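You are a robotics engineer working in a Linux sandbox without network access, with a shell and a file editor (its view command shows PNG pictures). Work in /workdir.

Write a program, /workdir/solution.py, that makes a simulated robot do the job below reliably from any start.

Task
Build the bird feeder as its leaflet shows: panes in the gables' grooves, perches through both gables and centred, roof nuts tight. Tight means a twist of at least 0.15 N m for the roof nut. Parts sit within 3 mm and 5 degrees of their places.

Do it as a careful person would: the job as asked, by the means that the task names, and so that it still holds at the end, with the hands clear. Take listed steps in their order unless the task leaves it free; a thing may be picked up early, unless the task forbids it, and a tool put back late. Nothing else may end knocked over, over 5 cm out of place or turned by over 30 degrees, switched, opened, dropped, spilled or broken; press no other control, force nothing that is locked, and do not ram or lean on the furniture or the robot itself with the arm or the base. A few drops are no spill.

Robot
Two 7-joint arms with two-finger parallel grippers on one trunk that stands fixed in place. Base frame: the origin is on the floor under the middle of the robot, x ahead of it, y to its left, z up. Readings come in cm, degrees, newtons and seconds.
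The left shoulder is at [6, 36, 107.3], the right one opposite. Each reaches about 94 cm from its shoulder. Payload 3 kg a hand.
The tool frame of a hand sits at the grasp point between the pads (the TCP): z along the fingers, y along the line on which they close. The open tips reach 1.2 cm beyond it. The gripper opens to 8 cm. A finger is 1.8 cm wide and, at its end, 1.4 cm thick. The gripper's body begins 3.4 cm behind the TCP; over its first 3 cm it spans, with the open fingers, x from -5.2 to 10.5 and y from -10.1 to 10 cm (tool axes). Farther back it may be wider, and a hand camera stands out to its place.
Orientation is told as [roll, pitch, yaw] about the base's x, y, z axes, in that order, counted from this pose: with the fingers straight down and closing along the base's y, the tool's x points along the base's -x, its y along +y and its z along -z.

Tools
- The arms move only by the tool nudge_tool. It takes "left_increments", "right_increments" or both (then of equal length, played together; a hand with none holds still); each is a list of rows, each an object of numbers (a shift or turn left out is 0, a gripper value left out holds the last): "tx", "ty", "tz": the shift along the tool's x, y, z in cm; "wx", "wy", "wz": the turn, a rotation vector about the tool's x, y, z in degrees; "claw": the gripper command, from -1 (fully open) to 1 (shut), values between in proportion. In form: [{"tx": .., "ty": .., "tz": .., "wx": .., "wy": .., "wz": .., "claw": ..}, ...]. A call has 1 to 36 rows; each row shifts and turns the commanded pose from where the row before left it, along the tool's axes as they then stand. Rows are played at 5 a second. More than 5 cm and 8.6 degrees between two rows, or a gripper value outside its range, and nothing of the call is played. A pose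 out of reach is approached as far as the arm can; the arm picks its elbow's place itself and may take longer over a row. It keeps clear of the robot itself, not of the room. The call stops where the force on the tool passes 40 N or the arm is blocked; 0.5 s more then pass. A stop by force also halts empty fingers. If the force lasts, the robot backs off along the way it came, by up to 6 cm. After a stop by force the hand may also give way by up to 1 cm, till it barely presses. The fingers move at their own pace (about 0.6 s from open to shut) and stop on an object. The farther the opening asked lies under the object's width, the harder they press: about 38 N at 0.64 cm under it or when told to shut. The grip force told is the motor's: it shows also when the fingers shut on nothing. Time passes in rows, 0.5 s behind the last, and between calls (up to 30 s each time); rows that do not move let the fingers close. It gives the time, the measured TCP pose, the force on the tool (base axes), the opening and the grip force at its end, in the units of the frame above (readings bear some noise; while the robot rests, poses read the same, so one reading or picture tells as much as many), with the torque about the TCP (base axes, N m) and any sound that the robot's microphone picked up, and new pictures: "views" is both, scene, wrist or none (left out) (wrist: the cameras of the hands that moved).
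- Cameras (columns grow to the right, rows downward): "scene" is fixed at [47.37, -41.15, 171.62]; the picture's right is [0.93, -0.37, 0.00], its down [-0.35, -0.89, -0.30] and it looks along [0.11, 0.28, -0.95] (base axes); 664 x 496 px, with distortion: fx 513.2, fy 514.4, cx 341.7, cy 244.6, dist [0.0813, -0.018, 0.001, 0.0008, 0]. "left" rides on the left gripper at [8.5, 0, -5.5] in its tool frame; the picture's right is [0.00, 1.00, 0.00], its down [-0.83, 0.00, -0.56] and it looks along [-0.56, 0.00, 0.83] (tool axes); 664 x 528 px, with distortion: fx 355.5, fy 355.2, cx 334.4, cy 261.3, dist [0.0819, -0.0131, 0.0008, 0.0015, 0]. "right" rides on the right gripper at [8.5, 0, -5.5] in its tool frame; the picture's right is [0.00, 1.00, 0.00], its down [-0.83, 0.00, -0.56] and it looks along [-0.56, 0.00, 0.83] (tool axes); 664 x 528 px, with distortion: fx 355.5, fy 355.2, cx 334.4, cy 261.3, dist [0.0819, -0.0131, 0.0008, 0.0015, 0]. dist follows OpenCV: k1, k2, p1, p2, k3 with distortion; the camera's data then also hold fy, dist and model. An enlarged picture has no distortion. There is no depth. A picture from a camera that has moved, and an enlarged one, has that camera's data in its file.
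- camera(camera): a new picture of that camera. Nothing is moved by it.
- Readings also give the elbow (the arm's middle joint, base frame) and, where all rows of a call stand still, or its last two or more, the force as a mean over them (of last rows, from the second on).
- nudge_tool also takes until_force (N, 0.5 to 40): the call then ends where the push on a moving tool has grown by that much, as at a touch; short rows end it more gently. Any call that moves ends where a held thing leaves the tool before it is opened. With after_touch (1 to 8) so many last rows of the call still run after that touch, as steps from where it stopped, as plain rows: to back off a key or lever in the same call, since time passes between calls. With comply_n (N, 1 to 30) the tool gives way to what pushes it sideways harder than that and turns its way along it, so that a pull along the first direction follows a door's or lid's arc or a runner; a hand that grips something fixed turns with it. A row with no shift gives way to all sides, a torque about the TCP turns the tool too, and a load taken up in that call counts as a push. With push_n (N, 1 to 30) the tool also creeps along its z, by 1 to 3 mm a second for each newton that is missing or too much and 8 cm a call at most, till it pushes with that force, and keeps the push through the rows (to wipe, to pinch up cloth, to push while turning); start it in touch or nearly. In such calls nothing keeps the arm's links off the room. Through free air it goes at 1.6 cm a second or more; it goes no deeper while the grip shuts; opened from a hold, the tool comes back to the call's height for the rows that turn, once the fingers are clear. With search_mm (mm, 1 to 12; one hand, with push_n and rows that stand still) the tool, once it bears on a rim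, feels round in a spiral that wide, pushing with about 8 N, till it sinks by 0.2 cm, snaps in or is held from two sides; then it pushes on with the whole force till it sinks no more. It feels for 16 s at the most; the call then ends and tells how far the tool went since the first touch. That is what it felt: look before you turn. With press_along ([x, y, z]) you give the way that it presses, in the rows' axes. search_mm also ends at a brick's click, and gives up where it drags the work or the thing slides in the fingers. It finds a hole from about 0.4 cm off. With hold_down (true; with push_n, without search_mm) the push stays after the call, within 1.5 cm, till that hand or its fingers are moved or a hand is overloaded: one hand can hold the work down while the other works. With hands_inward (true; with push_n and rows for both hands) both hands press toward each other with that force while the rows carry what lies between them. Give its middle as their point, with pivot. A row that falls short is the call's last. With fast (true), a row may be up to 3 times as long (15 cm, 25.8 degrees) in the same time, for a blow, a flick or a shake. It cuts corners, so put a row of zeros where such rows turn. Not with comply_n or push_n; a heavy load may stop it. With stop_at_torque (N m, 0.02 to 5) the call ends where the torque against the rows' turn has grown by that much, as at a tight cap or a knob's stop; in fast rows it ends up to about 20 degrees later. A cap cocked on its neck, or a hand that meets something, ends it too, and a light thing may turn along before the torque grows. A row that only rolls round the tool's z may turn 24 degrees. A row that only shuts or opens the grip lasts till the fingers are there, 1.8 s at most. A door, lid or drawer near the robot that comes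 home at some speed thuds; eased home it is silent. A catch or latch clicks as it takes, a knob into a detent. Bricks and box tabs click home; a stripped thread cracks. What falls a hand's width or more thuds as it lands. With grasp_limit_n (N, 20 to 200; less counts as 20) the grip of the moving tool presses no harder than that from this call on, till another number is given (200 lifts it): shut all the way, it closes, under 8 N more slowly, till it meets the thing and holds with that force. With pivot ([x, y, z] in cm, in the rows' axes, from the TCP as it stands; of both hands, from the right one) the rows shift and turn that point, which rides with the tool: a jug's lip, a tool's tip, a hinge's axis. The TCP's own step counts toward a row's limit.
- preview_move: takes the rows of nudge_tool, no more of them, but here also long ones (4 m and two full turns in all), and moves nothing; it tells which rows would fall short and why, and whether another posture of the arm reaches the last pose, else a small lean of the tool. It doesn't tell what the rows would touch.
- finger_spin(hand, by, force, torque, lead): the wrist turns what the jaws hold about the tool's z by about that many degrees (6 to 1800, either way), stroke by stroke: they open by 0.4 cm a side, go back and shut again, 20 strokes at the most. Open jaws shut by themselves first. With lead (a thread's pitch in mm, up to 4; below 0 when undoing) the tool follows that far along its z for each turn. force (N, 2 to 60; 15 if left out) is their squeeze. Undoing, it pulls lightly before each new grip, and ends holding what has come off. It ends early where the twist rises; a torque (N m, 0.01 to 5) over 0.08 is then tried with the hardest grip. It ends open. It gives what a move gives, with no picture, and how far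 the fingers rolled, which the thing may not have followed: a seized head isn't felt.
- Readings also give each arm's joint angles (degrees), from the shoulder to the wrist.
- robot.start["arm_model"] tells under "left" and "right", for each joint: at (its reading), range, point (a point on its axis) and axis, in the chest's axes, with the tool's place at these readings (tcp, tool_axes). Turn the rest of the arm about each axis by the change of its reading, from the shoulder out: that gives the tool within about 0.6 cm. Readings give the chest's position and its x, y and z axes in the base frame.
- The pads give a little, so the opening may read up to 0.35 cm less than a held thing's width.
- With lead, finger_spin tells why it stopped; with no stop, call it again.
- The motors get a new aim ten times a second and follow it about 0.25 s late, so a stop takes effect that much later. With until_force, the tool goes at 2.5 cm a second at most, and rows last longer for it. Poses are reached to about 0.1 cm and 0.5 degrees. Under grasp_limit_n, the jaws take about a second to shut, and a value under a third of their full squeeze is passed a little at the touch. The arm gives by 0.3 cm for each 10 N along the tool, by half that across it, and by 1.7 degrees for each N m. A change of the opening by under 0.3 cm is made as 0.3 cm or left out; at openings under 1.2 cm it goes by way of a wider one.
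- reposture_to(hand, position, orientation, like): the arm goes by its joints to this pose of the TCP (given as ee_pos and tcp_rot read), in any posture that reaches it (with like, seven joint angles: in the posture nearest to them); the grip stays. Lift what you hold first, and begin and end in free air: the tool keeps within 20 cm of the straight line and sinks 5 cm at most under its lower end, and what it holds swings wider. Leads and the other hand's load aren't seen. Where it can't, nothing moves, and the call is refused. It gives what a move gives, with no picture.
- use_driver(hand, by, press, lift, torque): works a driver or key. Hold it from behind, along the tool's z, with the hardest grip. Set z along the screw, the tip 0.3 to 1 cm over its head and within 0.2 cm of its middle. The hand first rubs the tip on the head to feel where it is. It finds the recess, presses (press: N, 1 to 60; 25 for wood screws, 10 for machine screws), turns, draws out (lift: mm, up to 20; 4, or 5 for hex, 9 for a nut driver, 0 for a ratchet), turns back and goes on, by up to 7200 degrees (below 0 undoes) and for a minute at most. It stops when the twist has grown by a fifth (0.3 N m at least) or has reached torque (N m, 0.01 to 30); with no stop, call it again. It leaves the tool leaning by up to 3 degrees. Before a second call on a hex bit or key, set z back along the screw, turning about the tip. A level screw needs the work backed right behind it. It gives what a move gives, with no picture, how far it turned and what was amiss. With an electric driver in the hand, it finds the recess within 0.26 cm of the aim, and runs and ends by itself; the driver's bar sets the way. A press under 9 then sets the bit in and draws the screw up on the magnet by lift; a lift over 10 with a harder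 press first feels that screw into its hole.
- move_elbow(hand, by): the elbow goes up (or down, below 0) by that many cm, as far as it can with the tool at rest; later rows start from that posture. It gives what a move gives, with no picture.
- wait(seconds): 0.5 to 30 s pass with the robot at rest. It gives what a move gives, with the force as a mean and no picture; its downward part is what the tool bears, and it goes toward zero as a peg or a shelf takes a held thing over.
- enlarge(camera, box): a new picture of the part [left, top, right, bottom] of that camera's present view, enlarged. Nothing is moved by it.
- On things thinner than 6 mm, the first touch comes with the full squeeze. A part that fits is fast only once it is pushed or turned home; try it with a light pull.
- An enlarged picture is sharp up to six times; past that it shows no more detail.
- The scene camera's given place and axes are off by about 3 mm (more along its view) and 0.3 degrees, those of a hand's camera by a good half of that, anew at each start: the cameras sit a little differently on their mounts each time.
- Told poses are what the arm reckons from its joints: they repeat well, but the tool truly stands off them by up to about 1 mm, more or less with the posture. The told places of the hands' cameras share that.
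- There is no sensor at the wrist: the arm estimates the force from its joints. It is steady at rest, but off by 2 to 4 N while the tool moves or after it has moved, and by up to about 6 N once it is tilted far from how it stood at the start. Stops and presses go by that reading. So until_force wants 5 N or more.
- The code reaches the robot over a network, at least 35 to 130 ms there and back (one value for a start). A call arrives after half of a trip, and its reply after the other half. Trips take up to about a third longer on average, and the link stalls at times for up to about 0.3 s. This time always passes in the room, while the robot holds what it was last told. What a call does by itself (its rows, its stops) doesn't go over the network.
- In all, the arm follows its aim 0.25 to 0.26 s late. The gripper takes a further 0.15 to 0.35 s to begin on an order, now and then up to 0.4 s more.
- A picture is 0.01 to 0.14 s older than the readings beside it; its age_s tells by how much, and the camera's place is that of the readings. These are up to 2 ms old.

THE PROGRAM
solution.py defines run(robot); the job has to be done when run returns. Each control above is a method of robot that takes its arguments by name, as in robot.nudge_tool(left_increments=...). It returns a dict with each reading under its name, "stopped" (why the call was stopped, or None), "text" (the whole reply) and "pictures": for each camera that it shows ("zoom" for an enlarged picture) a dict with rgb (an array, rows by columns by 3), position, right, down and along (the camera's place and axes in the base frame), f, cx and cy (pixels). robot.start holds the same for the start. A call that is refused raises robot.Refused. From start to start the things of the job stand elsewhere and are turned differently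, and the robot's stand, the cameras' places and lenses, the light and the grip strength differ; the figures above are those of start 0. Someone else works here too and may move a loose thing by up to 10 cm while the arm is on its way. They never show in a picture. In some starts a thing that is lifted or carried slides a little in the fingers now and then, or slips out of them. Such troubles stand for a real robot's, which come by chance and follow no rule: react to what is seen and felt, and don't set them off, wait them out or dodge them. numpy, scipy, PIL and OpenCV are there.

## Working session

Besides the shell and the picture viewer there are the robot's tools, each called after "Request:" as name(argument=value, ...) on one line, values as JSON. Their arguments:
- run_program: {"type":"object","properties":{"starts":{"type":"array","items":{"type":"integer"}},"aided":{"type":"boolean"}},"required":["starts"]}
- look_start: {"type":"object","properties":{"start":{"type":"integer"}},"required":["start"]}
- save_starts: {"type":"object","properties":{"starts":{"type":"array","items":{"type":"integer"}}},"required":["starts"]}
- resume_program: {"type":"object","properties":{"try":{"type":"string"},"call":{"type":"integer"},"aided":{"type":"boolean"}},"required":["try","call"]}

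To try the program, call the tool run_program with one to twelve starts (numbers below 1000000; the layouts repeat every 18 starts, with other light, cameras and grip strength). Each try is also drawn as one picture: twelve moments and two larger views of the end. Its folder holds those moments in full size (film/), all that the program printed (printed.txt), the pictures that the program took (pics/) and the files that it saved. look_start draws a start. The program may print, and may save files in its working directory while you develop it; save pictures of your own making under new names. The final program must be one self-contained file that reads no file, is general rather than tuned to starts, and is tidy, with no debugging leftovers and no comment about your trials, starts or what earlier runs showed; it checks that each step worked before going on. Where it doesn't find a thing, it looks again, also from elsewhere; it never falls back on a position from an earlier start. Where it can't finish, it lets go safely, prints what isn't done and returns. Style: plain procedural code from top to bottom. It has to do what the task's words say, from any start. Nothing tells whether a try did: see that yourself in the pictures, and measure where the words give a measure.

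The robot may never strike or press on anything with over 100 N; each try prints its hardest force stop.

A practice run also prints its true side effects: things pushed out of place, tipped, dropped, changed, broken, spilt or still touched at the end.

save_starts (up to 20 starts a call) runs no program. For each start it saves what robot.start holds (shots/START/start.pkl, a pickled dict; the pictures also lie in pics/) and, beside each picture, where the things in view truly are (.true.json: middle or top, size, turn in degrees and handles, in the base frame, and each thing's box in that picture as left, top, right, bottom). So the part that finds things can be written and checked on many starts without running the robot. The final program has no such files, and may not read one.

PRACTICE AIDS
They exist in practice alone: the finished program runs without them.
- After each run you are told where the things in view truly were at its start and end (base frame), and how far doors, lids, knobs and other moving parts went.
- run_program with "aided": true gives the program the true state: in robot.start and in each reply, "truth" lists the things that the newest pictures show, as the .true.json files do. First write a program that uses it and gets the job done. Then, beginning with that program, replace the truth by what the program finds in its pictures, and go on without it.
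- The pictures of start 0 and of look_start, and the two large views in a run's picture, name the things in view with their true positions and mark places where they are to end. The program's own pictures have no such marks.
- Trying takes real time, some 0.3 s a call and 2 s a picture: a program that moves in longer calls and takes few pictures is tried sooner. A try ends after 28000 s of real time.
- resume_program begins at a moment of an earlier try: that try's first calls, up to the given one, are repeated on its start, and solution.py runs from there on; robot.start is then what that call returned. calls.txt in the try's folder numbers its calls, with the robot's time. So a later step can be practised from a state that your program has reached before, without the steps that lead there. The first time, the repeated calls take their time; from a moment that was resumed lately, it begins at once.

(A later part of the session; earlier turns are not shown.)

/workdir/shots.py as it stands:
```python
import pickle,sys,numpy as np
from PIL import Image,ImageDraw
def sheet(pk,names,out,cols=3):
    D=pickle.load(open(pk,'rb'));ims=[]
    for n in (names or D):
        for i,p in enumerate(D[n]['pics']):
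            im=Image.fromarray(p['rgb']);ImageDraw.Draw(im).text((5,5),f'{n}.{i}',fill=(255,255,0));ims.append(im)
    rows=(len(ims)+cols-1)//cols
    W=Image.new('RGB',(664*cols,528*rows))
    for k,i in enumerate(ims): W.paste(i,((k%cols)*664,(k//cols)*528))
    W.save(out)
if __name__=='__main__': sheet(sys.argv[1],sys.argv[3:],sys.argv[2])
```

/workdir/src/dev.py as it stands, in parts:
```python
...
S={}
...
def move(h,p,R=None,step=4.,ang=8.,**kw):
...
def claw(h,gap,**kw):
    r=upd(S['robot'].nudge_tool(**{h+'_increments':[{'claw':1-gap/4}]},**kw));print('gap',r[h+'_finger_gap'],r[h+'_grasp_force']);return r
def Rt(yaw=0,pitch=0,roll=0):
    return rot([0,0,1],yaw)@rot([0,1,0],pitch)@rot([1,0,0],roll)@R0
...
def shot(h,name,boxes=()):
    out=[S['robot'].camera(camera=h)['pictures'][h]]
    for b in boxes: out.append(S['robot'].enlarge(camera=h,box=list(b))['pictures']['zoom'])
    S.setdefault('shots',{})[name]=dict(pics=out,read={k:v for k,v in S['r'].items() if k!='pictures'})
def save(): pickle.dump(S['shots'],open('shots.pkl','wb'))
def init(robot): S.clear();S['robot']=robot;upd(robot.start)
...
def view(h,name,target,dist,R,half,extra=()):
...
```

View /workdir/pics/a.png

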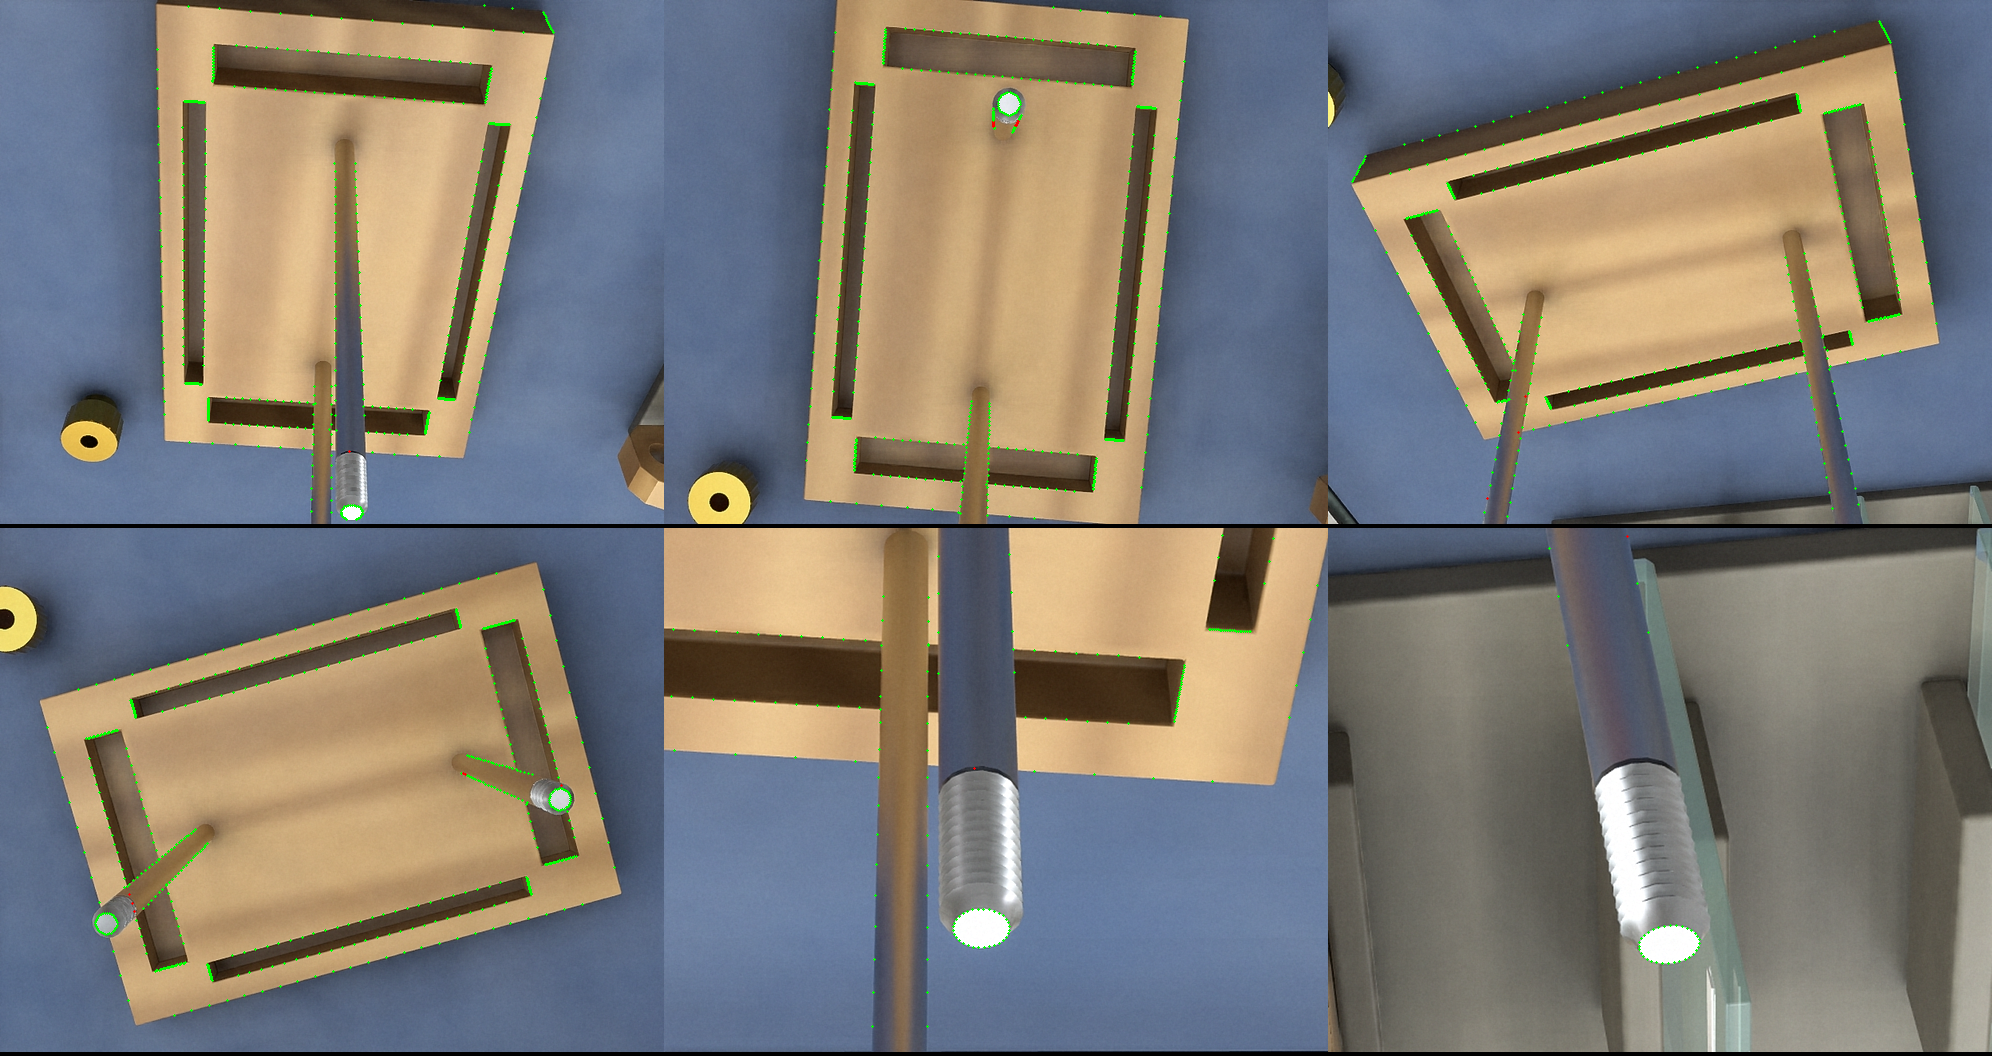

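```bash
cd /workdir; cat > src/e4.py <<'E'
def run(robot):
    init(robot)
    a=np.radians(-13);n=np.array([np.cos(a),np.sin(a),0]);u=np.array([-np.sin(a),np.cos(a),0]);Z=np.array([0,0,1.])
    move('right',[50,-35,108],Rt())
    def grab(name,p,gap,lift,c,half):
        R=Rt(-103);claw('left',gap);move('left',[p[0],p[1],100],R);move('left',p+Z*3,R);shot('left',name+'pre',[(0,0,664,528)]);move('left',p,R,step=1)
        claw('left',0);print(S['r']['left_force'],S['r']['left_wrist_torque'])
        move('left',p+Z*3,R,step=.7);move('left',p+Z*lift,R,step=2)
        robot.wait(seconds=.5);shot('left',name+'own',[(0,0,664,528)])
        up=p+Z*lift;off=c-p
        Q=np.array([62,5,up[2]]);move('left',Q,R,step=2)
        R2=Rt(-13-13);move('left',Q,R2);c2=Q+R2@R.T@off
        view('right',name+'1',c2,36,Rt(75,-45),half)
        view('right',name+'2',c2,36,Rt(40,-55),half)
        move('right',[50,-35,108],Rt())
        move('left',up,R,step=2);move('left',p+Z*2.6,R,step=2);move('left',p,R,step=.3,until_force=8);claw('left',gap);move('left',[p[0],p[1],100],R)
    g=np.array([72,7.4,74.6]);grab('g',g+u*3.9+Z*9.2,3.2,18,g+Z*6,10)
    g=np.array([62.2,9.7,74.6]);grab('w',g+Z*6.4,2.2,18,g+Z*3.5,8)
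    g=np.array([53.65,11.65,74.6]);grab('s',g+Z*2.8,2.2,22,g+Z*1.6,7)
    move('left',[45,35,112],Rt())
    h='right';p=np.array([63.93,-35.1,75.35]);R=Rt(90);claw(h,4.8);move(h,p+Z*15,R);move(h,p+Z*2,R);move(h,p,R,step=.7);claw(h,0);move(h,p+Z*20,R,step=2)
    R=Rt(-4.6);q=np.array([68.62,-11.93,95]);move(h,q,R,step=2);move(h,q-Z*2.6,R,step=1);robot.wait(seconds=.5);shot(h,'ramp',[(0,0,664,528)])
    r=move(h,[q[0],q[1],86.5],R,step=.4,until_force=8);print(r['text'][-300:])
    r=claw(h,4.6);print(r['text']);move(h,q+Z*5,R)
    view(h,'after',[68.6,-11.9,78],33,Rt(40,0),11)
    claw(h,3);R=Rt(85.4);q=np.array([68.62-4.386,-11.93+.353,88.3]);move(h,q+Z*8,R);move(h,q,R,step=1);claw(h,0);r=move(h,q+Z*3,R,step=.5);print(r['text'])
    move(h,q+Z*3+[3,-3,0],Rt(45),ang=4);move(h,q+[3,-3,0],Rt(45),step=.3);claw(h,3);move(h,q+[3,-3,10])
    view(h,'after2',[68.6,-11.9,78],38,Rt(20,0),16)
    save()
E
cat src/dev.py src/e4.py > solution.py
```

```text
(no output)
```

Request:
run_program(starts=[1])

```text
start 1: the program ran to its end; ended at 157 s after 101 calls; force stops 0; side effects: none; picture: runs/007_start1/film.png
truly, at the start (base frame, cm): feeder floor middle [68.6, -11.9, 82.3], turned 175.0 degrees; gable middle [72.0, 7.4, 80.6], turned -13.0 degrees; seed fence middle [53.7, 11.6, 76.2], turned -103.0 degrees; window pane middle [62.2, 9.7, 78.1], turned -103.0 degrees; perch middle [54.4, -39.1, 75.6], turned -92.0 degrees; gable middle [77.8, 6.1, 80.6], turned -13.0 degrees; seed fence middle [57.8, 10.7, 76.2], turned -103.0 degrees; window pane middle [66.7, 8.6, 78.1], turned -103.0 degrees; perch middle [58.6, -39.3, 75.6], turned -92.0 degrees; seed ramp middle [63.9, -35.1, 75.0], turned -90.0 degrees; roof middle [75.4, -36.7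, 76.6], turned -87.0 degrees; hanger bar middle [53.7, -11.2, 76.0], turned -109.0 degrees; roof nut middle [76.7, -21.2, 74.9], turned 7.0 degrees; roof nut middle [49.9, -39.2, 74.9], turned -13.0 degrees; board rack middle [65.8, 8.8, 75.5], turned -103.0 degrees; dowel rest middle [56.5, -39.2, 74.8], turned -92.0 degrees
truly, at the end (base frame, cm): feeder floor middle [70.7, -16.9, 83.4], turned 130.0 degrees; gable middle [71.8, 7.5, 80.6], turned -13.0 degrees; seed fence middle [53.7, 11.7, 76.2], turned -103.0 degrees; window pane middle [62.0, 9.6, 78.1], turned -103.0 degrees; perch middle [54.4, -39.1, 75.6], turned -92.0 degrees; gable middle [77.7, 6.1, 80.6], turned -13.0 degrees; seed fence middle [57.7, 10.7, 76.2], turned -103.0 degrees; window pane middle [66.6, 8.7, 78.1], turned -103.0 degrees; perch middle [58.6, -39.3, 75.6], turned -92.0 degrees; seed ramp middle [71.1, -17.4, 78.1], turned 130.0 degrees; roof middle [75.7, -37.7, 76.6], turned -87.0 degrees; hanger bar middle [53.7, -11.2, 76.0], turned -109.0 degrees; roof nut middle [76.8, -21.2, 75.0], turned 7.0 degrees; roof nut middle [49.9, -39.2, 74.9], turned -13.0 degrees; dowel rest middle [56.5, -39.2, 74.8], turned -92.0 degrees; board rack middle [65.6, 8.9, 75.5], turned -103.0 degrees
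0.1
right_joint angles: [8.9, 36.5, 13.7, 98.6, -11.2, 46.4, 32.5]
right_elbow: [30.6, -30.1, 127.89]
right joints allow a turn about the tool's z of: [120.0, -260.0]
chest position: [0.01, -0.0, 107.29]
chest axes: [[1.0, 0.0, 0.0], [0.0, 1.0, 0.0], [0.0, 0.0, 1.0]]
heard: thud
move right [ 68.62 -11.93 100.  ] err [ 0.   -0.05 -0.02] [ 0.008  0.1   -0.   ] F [-0.2, -0.7, 0.8] q [7.9, 25.7, 15.4, 94.5, -7.5, 60.9, 30.1] t 135.5
move right [ 60.903 -18.359  99.794] err [-0.073 -0.031 -0.064] [ 0.539 -0.332 -0.099] F [0.3, -1.8, -1.9] q [-2.4, 9.7, 20.8, 118.4, -3.9, 52.1, -19.5] t 137.3
gap 3.04 0.1
move right [ 64.234 -11.577  96.3  ] err [0.016 0.007 0.02 ] [0.023 0.299 0.3  ] F [0.9, -2.9, 0.4] q [-0.7, 23.0, 25.7, 106.3, -12.0, 53.6, -55.2] t 140.8
move right [ 64.234 -11.577  88.3  ] err [0.036 0.067 0.02 ] [-0.016 -0.199  0.1  ] F [-0.5, -1.8, -0.2] q [1.3, 30.1, 23.0, 108.5, -16.3, 44.4, -52.2] t 143.2
gap 0.59 29.0
move right [ 64.234 -11.577  91.3  ] err [ 0.006 -0.013 -0.04 ] [ 0.083 -0.208 -0.4  ] F [0.2, -2.8, -4.8] q [0.6, 27.1, 24.0, 108.4, -14.6, 47.3, -52.8] t 146.4
t: 146.4
left_ee_pos: [44.95, 35.01, 112.03]
left_tcp_rot: [-0.1, -0.2, 0.3]
left_force: [-0.4, -0.9, 0.2]
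left_wrist_torque: [-0.01, -0.08, 0.11]
left_finger_gap: 2.21
left_grasp_force: 0.1
left_joint angles: [-6.4, -30.3, 6.8, 141.1, 3.7, 68.9, -1.5]
left_elbow: [-2.69, 34.02, 138.71]
right_ee_pos: [64.24, -11.59, 91.26]
right_tcp_rot: [-0.2, -0.1, 85.0]
right_force: [0.2, -2.8, -4.8]
right_wrist_torque: [0.34, 0.17, -0.06]
right_finger_gap: 0.59
right_grasp_force: 29.3
right_joint angles: [0.6, 27.1, 24.0, 108.4, -14.6, 47.3, -52.8]
right_elbow: [27.09, -32.4, 132.0]
right joints allow a turn about the tool's z of: [210.0, -180.0]
chest position: [0.02, -0.0, 107.29]
chest axes: [[1.0, 0.0, -0.0001], [0.0, 1.0, 0.0], [0.0001, 0.0, 1.0]]
move right [ 67.234 -14.577  91.3  ] err [ 0.036 -0.003 -0.06 ] [-0.     0.141  0.4  ] F [-1.8, -1.9, -4.0] q [4.6, 28.8, 16.2, 103.8, -10.1, 48.9, -19.8] t 149.2
move right [ 67.234 -14.577  88.3  ] err [0.076 0.247 0.75 ] [-0.494 -1.344  0.093] F [-4.6, -0.3, 8.8] q [5.8, 30.5, 15.0, 104.9, -12.0, 45.0, -17.9] t 151.8
gap 3.0 0.4
move right [ 67.234 -14.577  98.3  ] err [ 0.286 -0.433 -1.19 ] [ 1.492  2.612 -0.47 ] F [-1.0, -1.0, -1.6] q [4.0, 23.9, 16.7, 102.0, -8.2, 55.0, -20.6] t 155.6
move right [ 56.517 -16.298 103.93 ] err [ 0.043 -0.142 -0.01 ] [0.188 0.069 0.2  ] F [0.8, -2.1, -3.6] q [4.6, 0.9, 16.6, 122.3, -0.1, 56.8, 1.1] t 157.0
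```

```bash
cd /workdir; R=runs/007_start1; grep -v '^truly\|^left_\|^chest' $R/printed.txt | cut -c1-200; python3 shots.py $R/shots.pkl pics/a.png g1 g2 w1 w2 s1 s2 after after2;  python3 shots.py $R/shots.pkl pics/b.png gown wown sown ramp
```

```text
move right [ 50 -35 108] err [0.01 0.   0.07] [0.1 0.1 0.1] F [-1.9, -3.8, -1.2] q [-0.6, -18.9, 1.8, 137.4, 0.8, 61.5, 0.6] t 1.0
gap 3.2 0.0
move left [ 72.877  11.2   100.   ] err [0.013 0.06  0.01 ] [ 0.045  0.195 -0.1  ] F [-1.1, 0.7, -0.8] q [11.8, 33.8, 11.2, 81.2, -6.7, 65.9, -79.2] t 5.9
move left [72.877 11.2   86.8  ] err [ 0.013 -0.1   -0.03 ] [ 0.031 -0.315  0.2  ] F [-0.7, -0.2, 1.1] q [12.3, 42.9, 10.1, 86.2, -9.0, 51.4, -77.5] t 7.3
move left [72.877 11.2   83.8  ] err [ 0.033 -0.02   0.02 ] [0.045 0.195 0.2  ] F [-1.5, -0.1, 1.6] q [12.4, 46.0, 9.9, 85.5, -9.3, 49.5, -77.4] t 8.7
gap 1.16 29.0
[-1.3, -0.1, 1.0] [-0.03, -0.21, 0.2]
move left [72.877 11.2   86.8  ] err [-0.007 -0.01  -0.06 ] [0.045 0.195 0.1  ] F [-0.6, 0.3, -1.3] q [12.1, 43.1, 10.4, 85.9, -9.0, 52.0, -77.6] t 11.9
move left [ 72.877  11.2   101.8  ] err [-0.127  0.09   0.08 ] [0.022 0.097 0.2  ] F [-0.8, -0.3, -2.2] q [11.0, 32.7, 12.3, 80.3, -7.2, 67.9, -78.7] t 14.1
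move left [ 62.    5.  101.8] err [-0.07 -0.02 -0.03] [-0.263 -0.247 -0.099] F [-0.7, 1.1, 0.4] q [14.8, 18.9, 15.8, 102.1, -5.8, 59.5, -70.3] t 17.5
move left [ 62.    5.  101.8] err [ 0.05  0.02 -0.11] [ 0.18  -0.088 -0.2  ] F [-1.4, 0.6, -1.1] q [22.9, 18.8, 6.8, 101.5, -2.8, 59.9, 4.5] t 20.1
move right [ 58.915 -21.305 107.468] err [-0.035  0.055 -0.008] [-0.175  0.12   0.271] F [-1.2, -3.2, -0.6] q [24.3, -5.1, -17.8, 130.6, 55.5, 50.7, -104.4] t 22.9
move right [ 45.116 -13.818 102.912] err [-0.016  0.008  0.008] [ 0.304 -0.008 -0.272] F [-0.8, -5.0, -0.2] q [24.6, -20.1, 10.2, 151.9, 138.1, 10.0, -138.6] t 24.8
move right [ 50 -35 108] err [ 0.06 -0.01  0.03] [-0.3  0.   0. ] F [0.0, -2.2, 0.1] q [-25.6, -20.9, 25.1, 137.3, 9.6, 62.2, -6.5] t 27.8
move left [ 72.877  11.2   101.8  ] err [ 0.033 -0.01   0.08 ] [-0.195  0.045  0.2  ] F [-0.2, -0.8, -1.4] q [11.0, 32.9, 12.3, 79.9, -7.0, 67.8, -78.7] t 30.5
move left [72.877 11.2   86.4  ] err [0.043 0.03  0.07 ] [-0.097  0.023 -0.3  ] F [-0.9, -0.4, -0.2] q [11.4, 43.4, 11.1, 86.0, -9.6, 51.4, -77.8] t 32.7
move left [72.877 11.2   83.8  ] err [ 0.053  0.03  -0.01 ] [-0.097  0.023 -0.3  ] F [-1.4, -0.3, 1.9] q [11.6, 46.0, 10.8, 85.8, -10.1, 49.2, -77.5] t 35.1
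gap 3.17 0.1
move left [ 72.877  11.2   100.   ] err [-0.007 -0.07   0.03 ] [ 0.292 -0.067  0.2  ] F [-1.1, 0.2, -0.7] q [10.7, 33.7, 12.8, 81.5, -8.2, 65.7, -77.9] t 37.9
gap 2.18 0.0
move left [ 62.2   9.7 100. ] err [0.01 0.03 0.02] [-0.217 -0.053  0.2  ] F [-0.7, 1.1, 0.0] q [10.5, 16.8, 15.7, 107.7, -5.2, 56.0, -74.3] t 40.5
move left [62.2  9.7 84. ] err [ 0.   -0.05  0.06] [-0.075  0.12  -0.4  ] F [-1.7, 0.5, 1.5] q [12.4, 31.8, 13.1, 111.2, -11.0, 38.3, -71.1] t 42.1
move left [62.2  9.7 81. ] err [0.03 0.04 0.02] [0.022 0.097 0.2  ] F [-1.5, 0.7, -0.4] q [13.0, 35.3, 12.1, 110.6, -12.1, 35.4, -69.9] t 43.7
gap 0.26 28.5
[-1.0, 0.6, -0.4] [-0.09, -0.3, 0.11]
move left [62.2  9.7 84. ] err [ 0.01 -0.01 -0.01] [0.045 0.195 0.2  ] F [-1.4, 0.4, -1.1] q [12.3, 31.9, 13.1, 111.1, -11.1, 38.4, -70.5] t 46.5
move left [62.2  9.7 99. ] err [-0.1  -0.02  0.02] [ 0.031 -0.315  0.2  ] F [-1.0, 0.2, -0.7] q [9.9, 17.3, 16.5, 108.6, -6.2, 54.6, -73.6] t 48.7
move left [62.  5. 99.] err [-0.07 -0.09 -0.04] [ 0.052 -0.218 -0.3  ] F [-0.4, -0.3, 0.1] q [13.3, 21.0, 17.5, 103.6, -7.6, 56.3, -69.3] t 51.3
move left [62.  5. 99.] err [0.07 0.02 0.05] [0.088 0.18  0.   ] F [-1.9, -0.7, 0.4] q [22.1, 20.5, 7.5, 103.1, -3.1, 56.8, 4.9] t 53.9
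move right [ 55.41  -19.595 104.968] err [0.04  0.025 0.022] [ 0.024 -0.299  0.017] F [-1.8, -1.7, 0.5] q [0.4, -8.2, 8.7, 137.7, 62.3, 48.2, -108.8] t 56.9
move right [ 41.611 -12.108 100.412] err [-0.051 -0.072  0.008] [-0.064  0.077 -0.4  ] F [-1.5, -5.5, -1.0] q [7.7, -23.9, 33.1, 156.6, 145.3, 14.6, -136.2] t 58.7
move right [ 50 -35 108] err [ 0.14  0.22 -0.01] [-0.001  0.2    0.6  ] F [1.2, -0.9, 1.3] q [-23.5, -20.3, 23.4, 137.0, 8.9, 62.1, -6.2] t 62.6
move left [62.2  9.7 99. ] err [-0.05  0.07 -0.01] [-0.022 -0.098  0.4  ] F [-1.3, 0.2, -0.1] q [9.9, 17.5, 16.4, 108.4, -6.0, 54.8, -73.6] t 65.3
move left [62.2  9.7 83.6] err [ 0.02 -0.03  0.07] [-0.045 -0.195  0.   ] F [-1.6, -0.9, 0.7] q [13.7, 32.0, 11.7, 111.4, -10.3, 37.5, -71.2] t 67.5
STOP stopped in row 5 (left hand): the force on the tool changed by as much as was asked; the commanded pose now lies on the row's line, as far along as the tool got
move left [62.2  9.7 81. ] err [-0.01 -0.04  1.86] [-0.337 -0.127  0.001] F [-0.7, 0.0, -0.2] q [13.6, 32.9, 11.8, 111.4, -10.4, 36.4, -71.2] t 69.2
gap 2.15 0.0
move left [ 62.2   9.7 100. ] err [-0.05  0.09  0.06] [0. 0. 0.] F [-1.6, -1.2, -1.2] q [10.8, 16.6, 15.4, 107.9, -5.2, 56.2, -74.6] t 72.0
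gap 2.15 0.1
move left [ 53.65  11.65 100.  ] err [ 0.03  0.04 -0.06] [-0.142 -0.172  0.   ] F [-0.6, -1.1, -0.7] q [10.3, 2.7, 16.9, 126.6, -1.0, 50.6, -75.2] t 74.0
move left [53.65 11.65 80.4 ] err [-0.04 -0.1   0.06] [ 0.   0.  -0.1] F [0.0, -0.3, 0.5] q [13.4, 25.9, 12.5, 129.3, -12.5, 25.8, -67.2] t 75.6
move left [53.65 11.65 77.4 ] err [ 0.17 -0.02  0.53] [-0.817 -1.761  0.007] F [0.2, 0.8, 11.7] q [14.8, 29.4, 10.4, 129.3, -14.8, 20.3, -65.4] t 77.3
gap 0.53 28.9
[-3.8, 2.3, 13.4] [-0.44, -1.15, 0.12]
move left [53.65 11.65 80.4 ] err [-0.08  0.17 -0.6 ] [ 0.427  1.851 -0.   ] F [-1.2, 0.7, 0.2] q [12.6, 27.0, 13.0, 128.3, -12.0, 27.7, -67.9] t 79.9
move left [53.65 11.65 99.4 ] err [ 0.04 -0.12 -0.04] [ 0.315  0.03  -0.1  ] F [-1.4, -0.2, -0.4] q [8.8, 3.5, 18.6, 126.5, -1.8, 50.4, -74.6] t 82.5
move left [62.   5.  99.4] err [ 0.01 -0.03  0.09] [-0.068 -0.292 -0.1  ] F [-1.1, 0.1, -0.8] q [12.5, 20.8, 18.4, 103.3, -7.8, 56.9, -69.1] t 85.6
move left [62.   5.  99.4] err [-0.01  0.   -0.02] [ 0.044  0.09  -0.3  ] F [-1.0, 0.2, -0.6] q [21.3, 20.2, 8.5, 103.1, -3.5, 57.1, 4.9] t 88.2
move right [ 55.41  -19.595 107.068] err [ 0.01  -0.085  0.042] [ 0.157 -0.188 -0.142] F [-0.8, -2.0, 0.3] q [4.4, -10.0, 4.3, 137.0, 59.7, 49.6, -105.7] t 91.8
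move right [ 41.611 -12.108 102.512] err [ 0.069 -0.032 -0.002] [-0.346  0.231  0.337] F [-0.6, -3.6, 0.7] q [11.1, -26.3, 30.8, 156.5, 136.6, 12.3, -127.2] t 94.3
move right [ 50 -35 108] err [-0.15  0.04 -0.09] [ 0.3   -0.101 -0.4  ] F [-0.2, -2.4, -0.8] q [-24.0, -21.0, 23.5, 137.8, 9.7, 61.8, -6.1] t 98.1
move left [53.65 11.65 99.4 ] err [ 0.02 -0.03 -0.05] [-0.172  0.143 -0.2  ] F [-0.6, -1.3, -0.5] q [11.8, 3.4, 15.3, 126.7, -0.9, 50.1, -75.5] t 100.9
move left [53.65 11.65 80.  ] err [0.01 0.04 0.12] [-0.195  0.045 -0.1  ] F [-1.1, -0.3, 0.9] q [16.7, 26.0, 9.3, 129.5, -9.3, 25.0, -69.6] t 103.5
STOP stopped in row 10 (left hand): the force on the tool changed by as much as was asked; the commanded pose now lies on the row's line, as far along as the tool got
move left [53.65 11.65 77.4 ] err [0.04 0.1  0.81] [ 0.323 -0.381  0.299] F [0.4, -0.7, 0.7] q [18.1, 28.7, 7.8, 128.9, -10.9, 22.8, -67.7] t 106.1
gap 2.21 0.0
move left [ 53.65  11.65 100.  ] err [ 0.03 -0.05 -0.07] [ 0.068  0.292 -0.3  ] F [-1.1, -0.4, -0.4] q [13.2, 2.9, 14.0, 126.2, -0.8, 51.2, -75.6] t 108.8
move left [ 45  35 112] err [-0.03 -0.02  0.04] [-0.1 -0.2 -0. ] F [-0.8, -0.3, 1.0] q [-6.3, -30.3, 6.8, 141.1, 3.8, 68.9, -1.8] t 112.1
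gap 4.79 0.1
move right [ 63.93 -35.1   90.35] err [ 0.04 -0.04 -0.1 ] [0.1 0.  0.1] F [-0.8, -1.1, -0.9] q [-20.8, 19.9, 22.1, 120.6, -11.1, 41.4, -81.7] t 117.1
move right [ 63.93 -35.1   77.35] err [-0.1   0.01  0.02] [ 0.1 -0.1 -0.1] F [0.6, -1.1, 0.4] q [-16.0, 35.7, 15.6, 118.8, -19.5, 27.8, -75.8] t 118.6
move right [ 63.93 -35.1   75.35] err [0.04 0.01 0.  ] [ 0.1 -0.1 -0.1] F [0.0, -1.1, 1.1] q [-15.0, 38.5, 14.5, 117.6, -20.4, 26.2, -75.1] t 119.8
gap 3.33 29.3
move right [ 63.93 -35.1   95.35] err [ 0.1   0.12 -0.04] [ 0.   0.3 -0.1] F [0.7, -0.8, 0.3] q [-21.6, 14.9, 23.5, 118.9, -7.9, 47.9, -83.4] t 123.9
move right [ 68.62 -11.93  95.  ] err [-0.03 -0.03 -0.14] [-0.53  -0.36   0.298] F [0.6, -1.7, 0.1] q [9.6, 28.8, 13.3, 97.4, -8.6, 54.6, 30.6] t 126.9
move right [ 68.62 -11.93  92.4 ] err [-0.03  0.07  0.09] [ 0.016  0.199 -0.   ] F [-1.9, -2.8, -2.6] q [8.0, 31.1, 15.1, 97.8, -9.7, 52.5, 31.6] t 128.1
move right [ 68.62 -11.93  86.5 ] err [-0.06  0.08 -0.03] [ 0.008  0.1   -0.   ] F [-1.2, -0.8, 0.7] q [8.9, 36.5, 13.7, 98.6, -11.1, 46.4, 32.5] t 133.1
er_gap: 3.33
right_grasp_force: 28.6
right_joint angles: [8.9, 36.5, 13.7, 98.6, -11.1, 46.4, 32.5]
right_elbow: [30.6, -30.1, 127.89]
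right joints allow a turn about the tool's z of: [120.0, -260.0]
gap 4.62 0.1
t: 134.1
right_ee_pos: [68.57, -11.85, 86.47]
right_tcp_rot: [0.0, 0.1, -4.6]
right_force: [-1.1, -0.6, 1.1]
right_mean force: [-0.98, -0.58, 0.98]
right_wrist_torque: [0.14, -0.04, 0.19]
right_finger_gap: 4.62
right_grasp_force: 0.1
right_joint angles: [8.9, 36.5, 13.7, 98.6, -11.2, 46.4, 32.5]
right_elbow: [30.6, -30.1, 127.89]
right joints allow a turn about the tool's z of: [120.0, -260.0]
heard: thud
move right [ 68.62 -11.93 100.  ] err [ 0.   -0.05 -0.02] [ 0.008  0.1   -0.   ] F [-0.2, -0.7, 0.8] q [7.9, 25.7, 15.4, 94.5, -7.5, 60.9, 30.1] t 135.5
move right [ 60.903 -18.359  99.794] err [-0.073 -0.031 -0.064] [ 0.539 -0.332 -0.099] F [0.3, -1.8, -1.9] q [-2.4, 9.7, 20.8, 118.4, -3.9, 52.1, -19.5] t 137.3
gap 3.04 0.1
move right [ 64.234 -11.577  96.3  ] err [0.016 0.007 0.02 ] [0.023 0.299 0.3  ] F [0.9, -2.9, 0.4] q [-0.7, 23.0, 25.7, 106.3, -12.0, 53.6, -55.2] t 140.8
move right [ 64.234 -11.577  88.3  ] err [0.036 0.067 0.02 ] [-0.016 -0.199  0.1  ] F [-0.5, -1.8, -0.2] q [1.3, 30.1, 23.0, 108.5, -16.3, 44.4, -52.2] t 143.2
gap 0.59 29.0
move right [ 64.234 -11.577  91.3  ] err [ 0.006 -0.013 -0.04 ] [ 0.083 -0.208 -0.4  ] F [0.2, -2.8, -4.8] q [0.6, 27.1, 24.0, 108.4, -14.6, 47.3, -52.8] t 146.4
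t: 146.4
right_ee_pos: [64.24, -11.59, 91.26]
right_tcp_rot: [-0.2, -0.1, 85.0]
right_force: [0.2, -2.8, -4.8]
right_wrist_torque: [0.34, 0.17, -0.06]
right_finger_gap: 0.59
right_grasp_force: 29.3
right_joint angles: [0.6, 27.1, 24.0, 108.4, -14.6, 47.3, -52.8]
right_elbow: [27.09, -32.4, 132.0]
right joints allow a turn about the tool's z of: [210.0, -180.0]
move right [ 67.234 -14.577  91.3  ] err [ 0.036 -0.003 -0.06 ] [-0.     0.141  0.4  ] F [-1.8, -1.9, -4.0] q [4.6, 28.8, 16.2, 103.8, -10.1, 48.9, -19.8] t 149.2
move right [ 67.234 -14.577  88.3  ] err [0.076 0.247 0.75 ] [-0.494 -1.344  0.093] F [-4.6, -0.3, 8.8] q [5.8, 30.5, 15.0, 104.9, -12.0, 45.0, -17.9] t 151.8
gap 3.0 0.4
move right [ 67.234 -14.577  98.3  ] err [ 0.286 -0.433 -1.19 ] [ 1.492  2.612 -0.47 ] F [-1.0, -1.0, -1.6] q [4.0, 23.9, 16.7, 102.0, -8.2, 55.0, -20.6] t 155.6
move right [ 56.517 -16.298 103.93 ] err [ 0.043 -0.142 -0.01 ] [0.188 0.069 0.2  ] F [0.8, -2.1, -3.6] q [4.6, 0.9, 16.6, 122.3, -0.1, 56.8, 1.1] t 157.0
```

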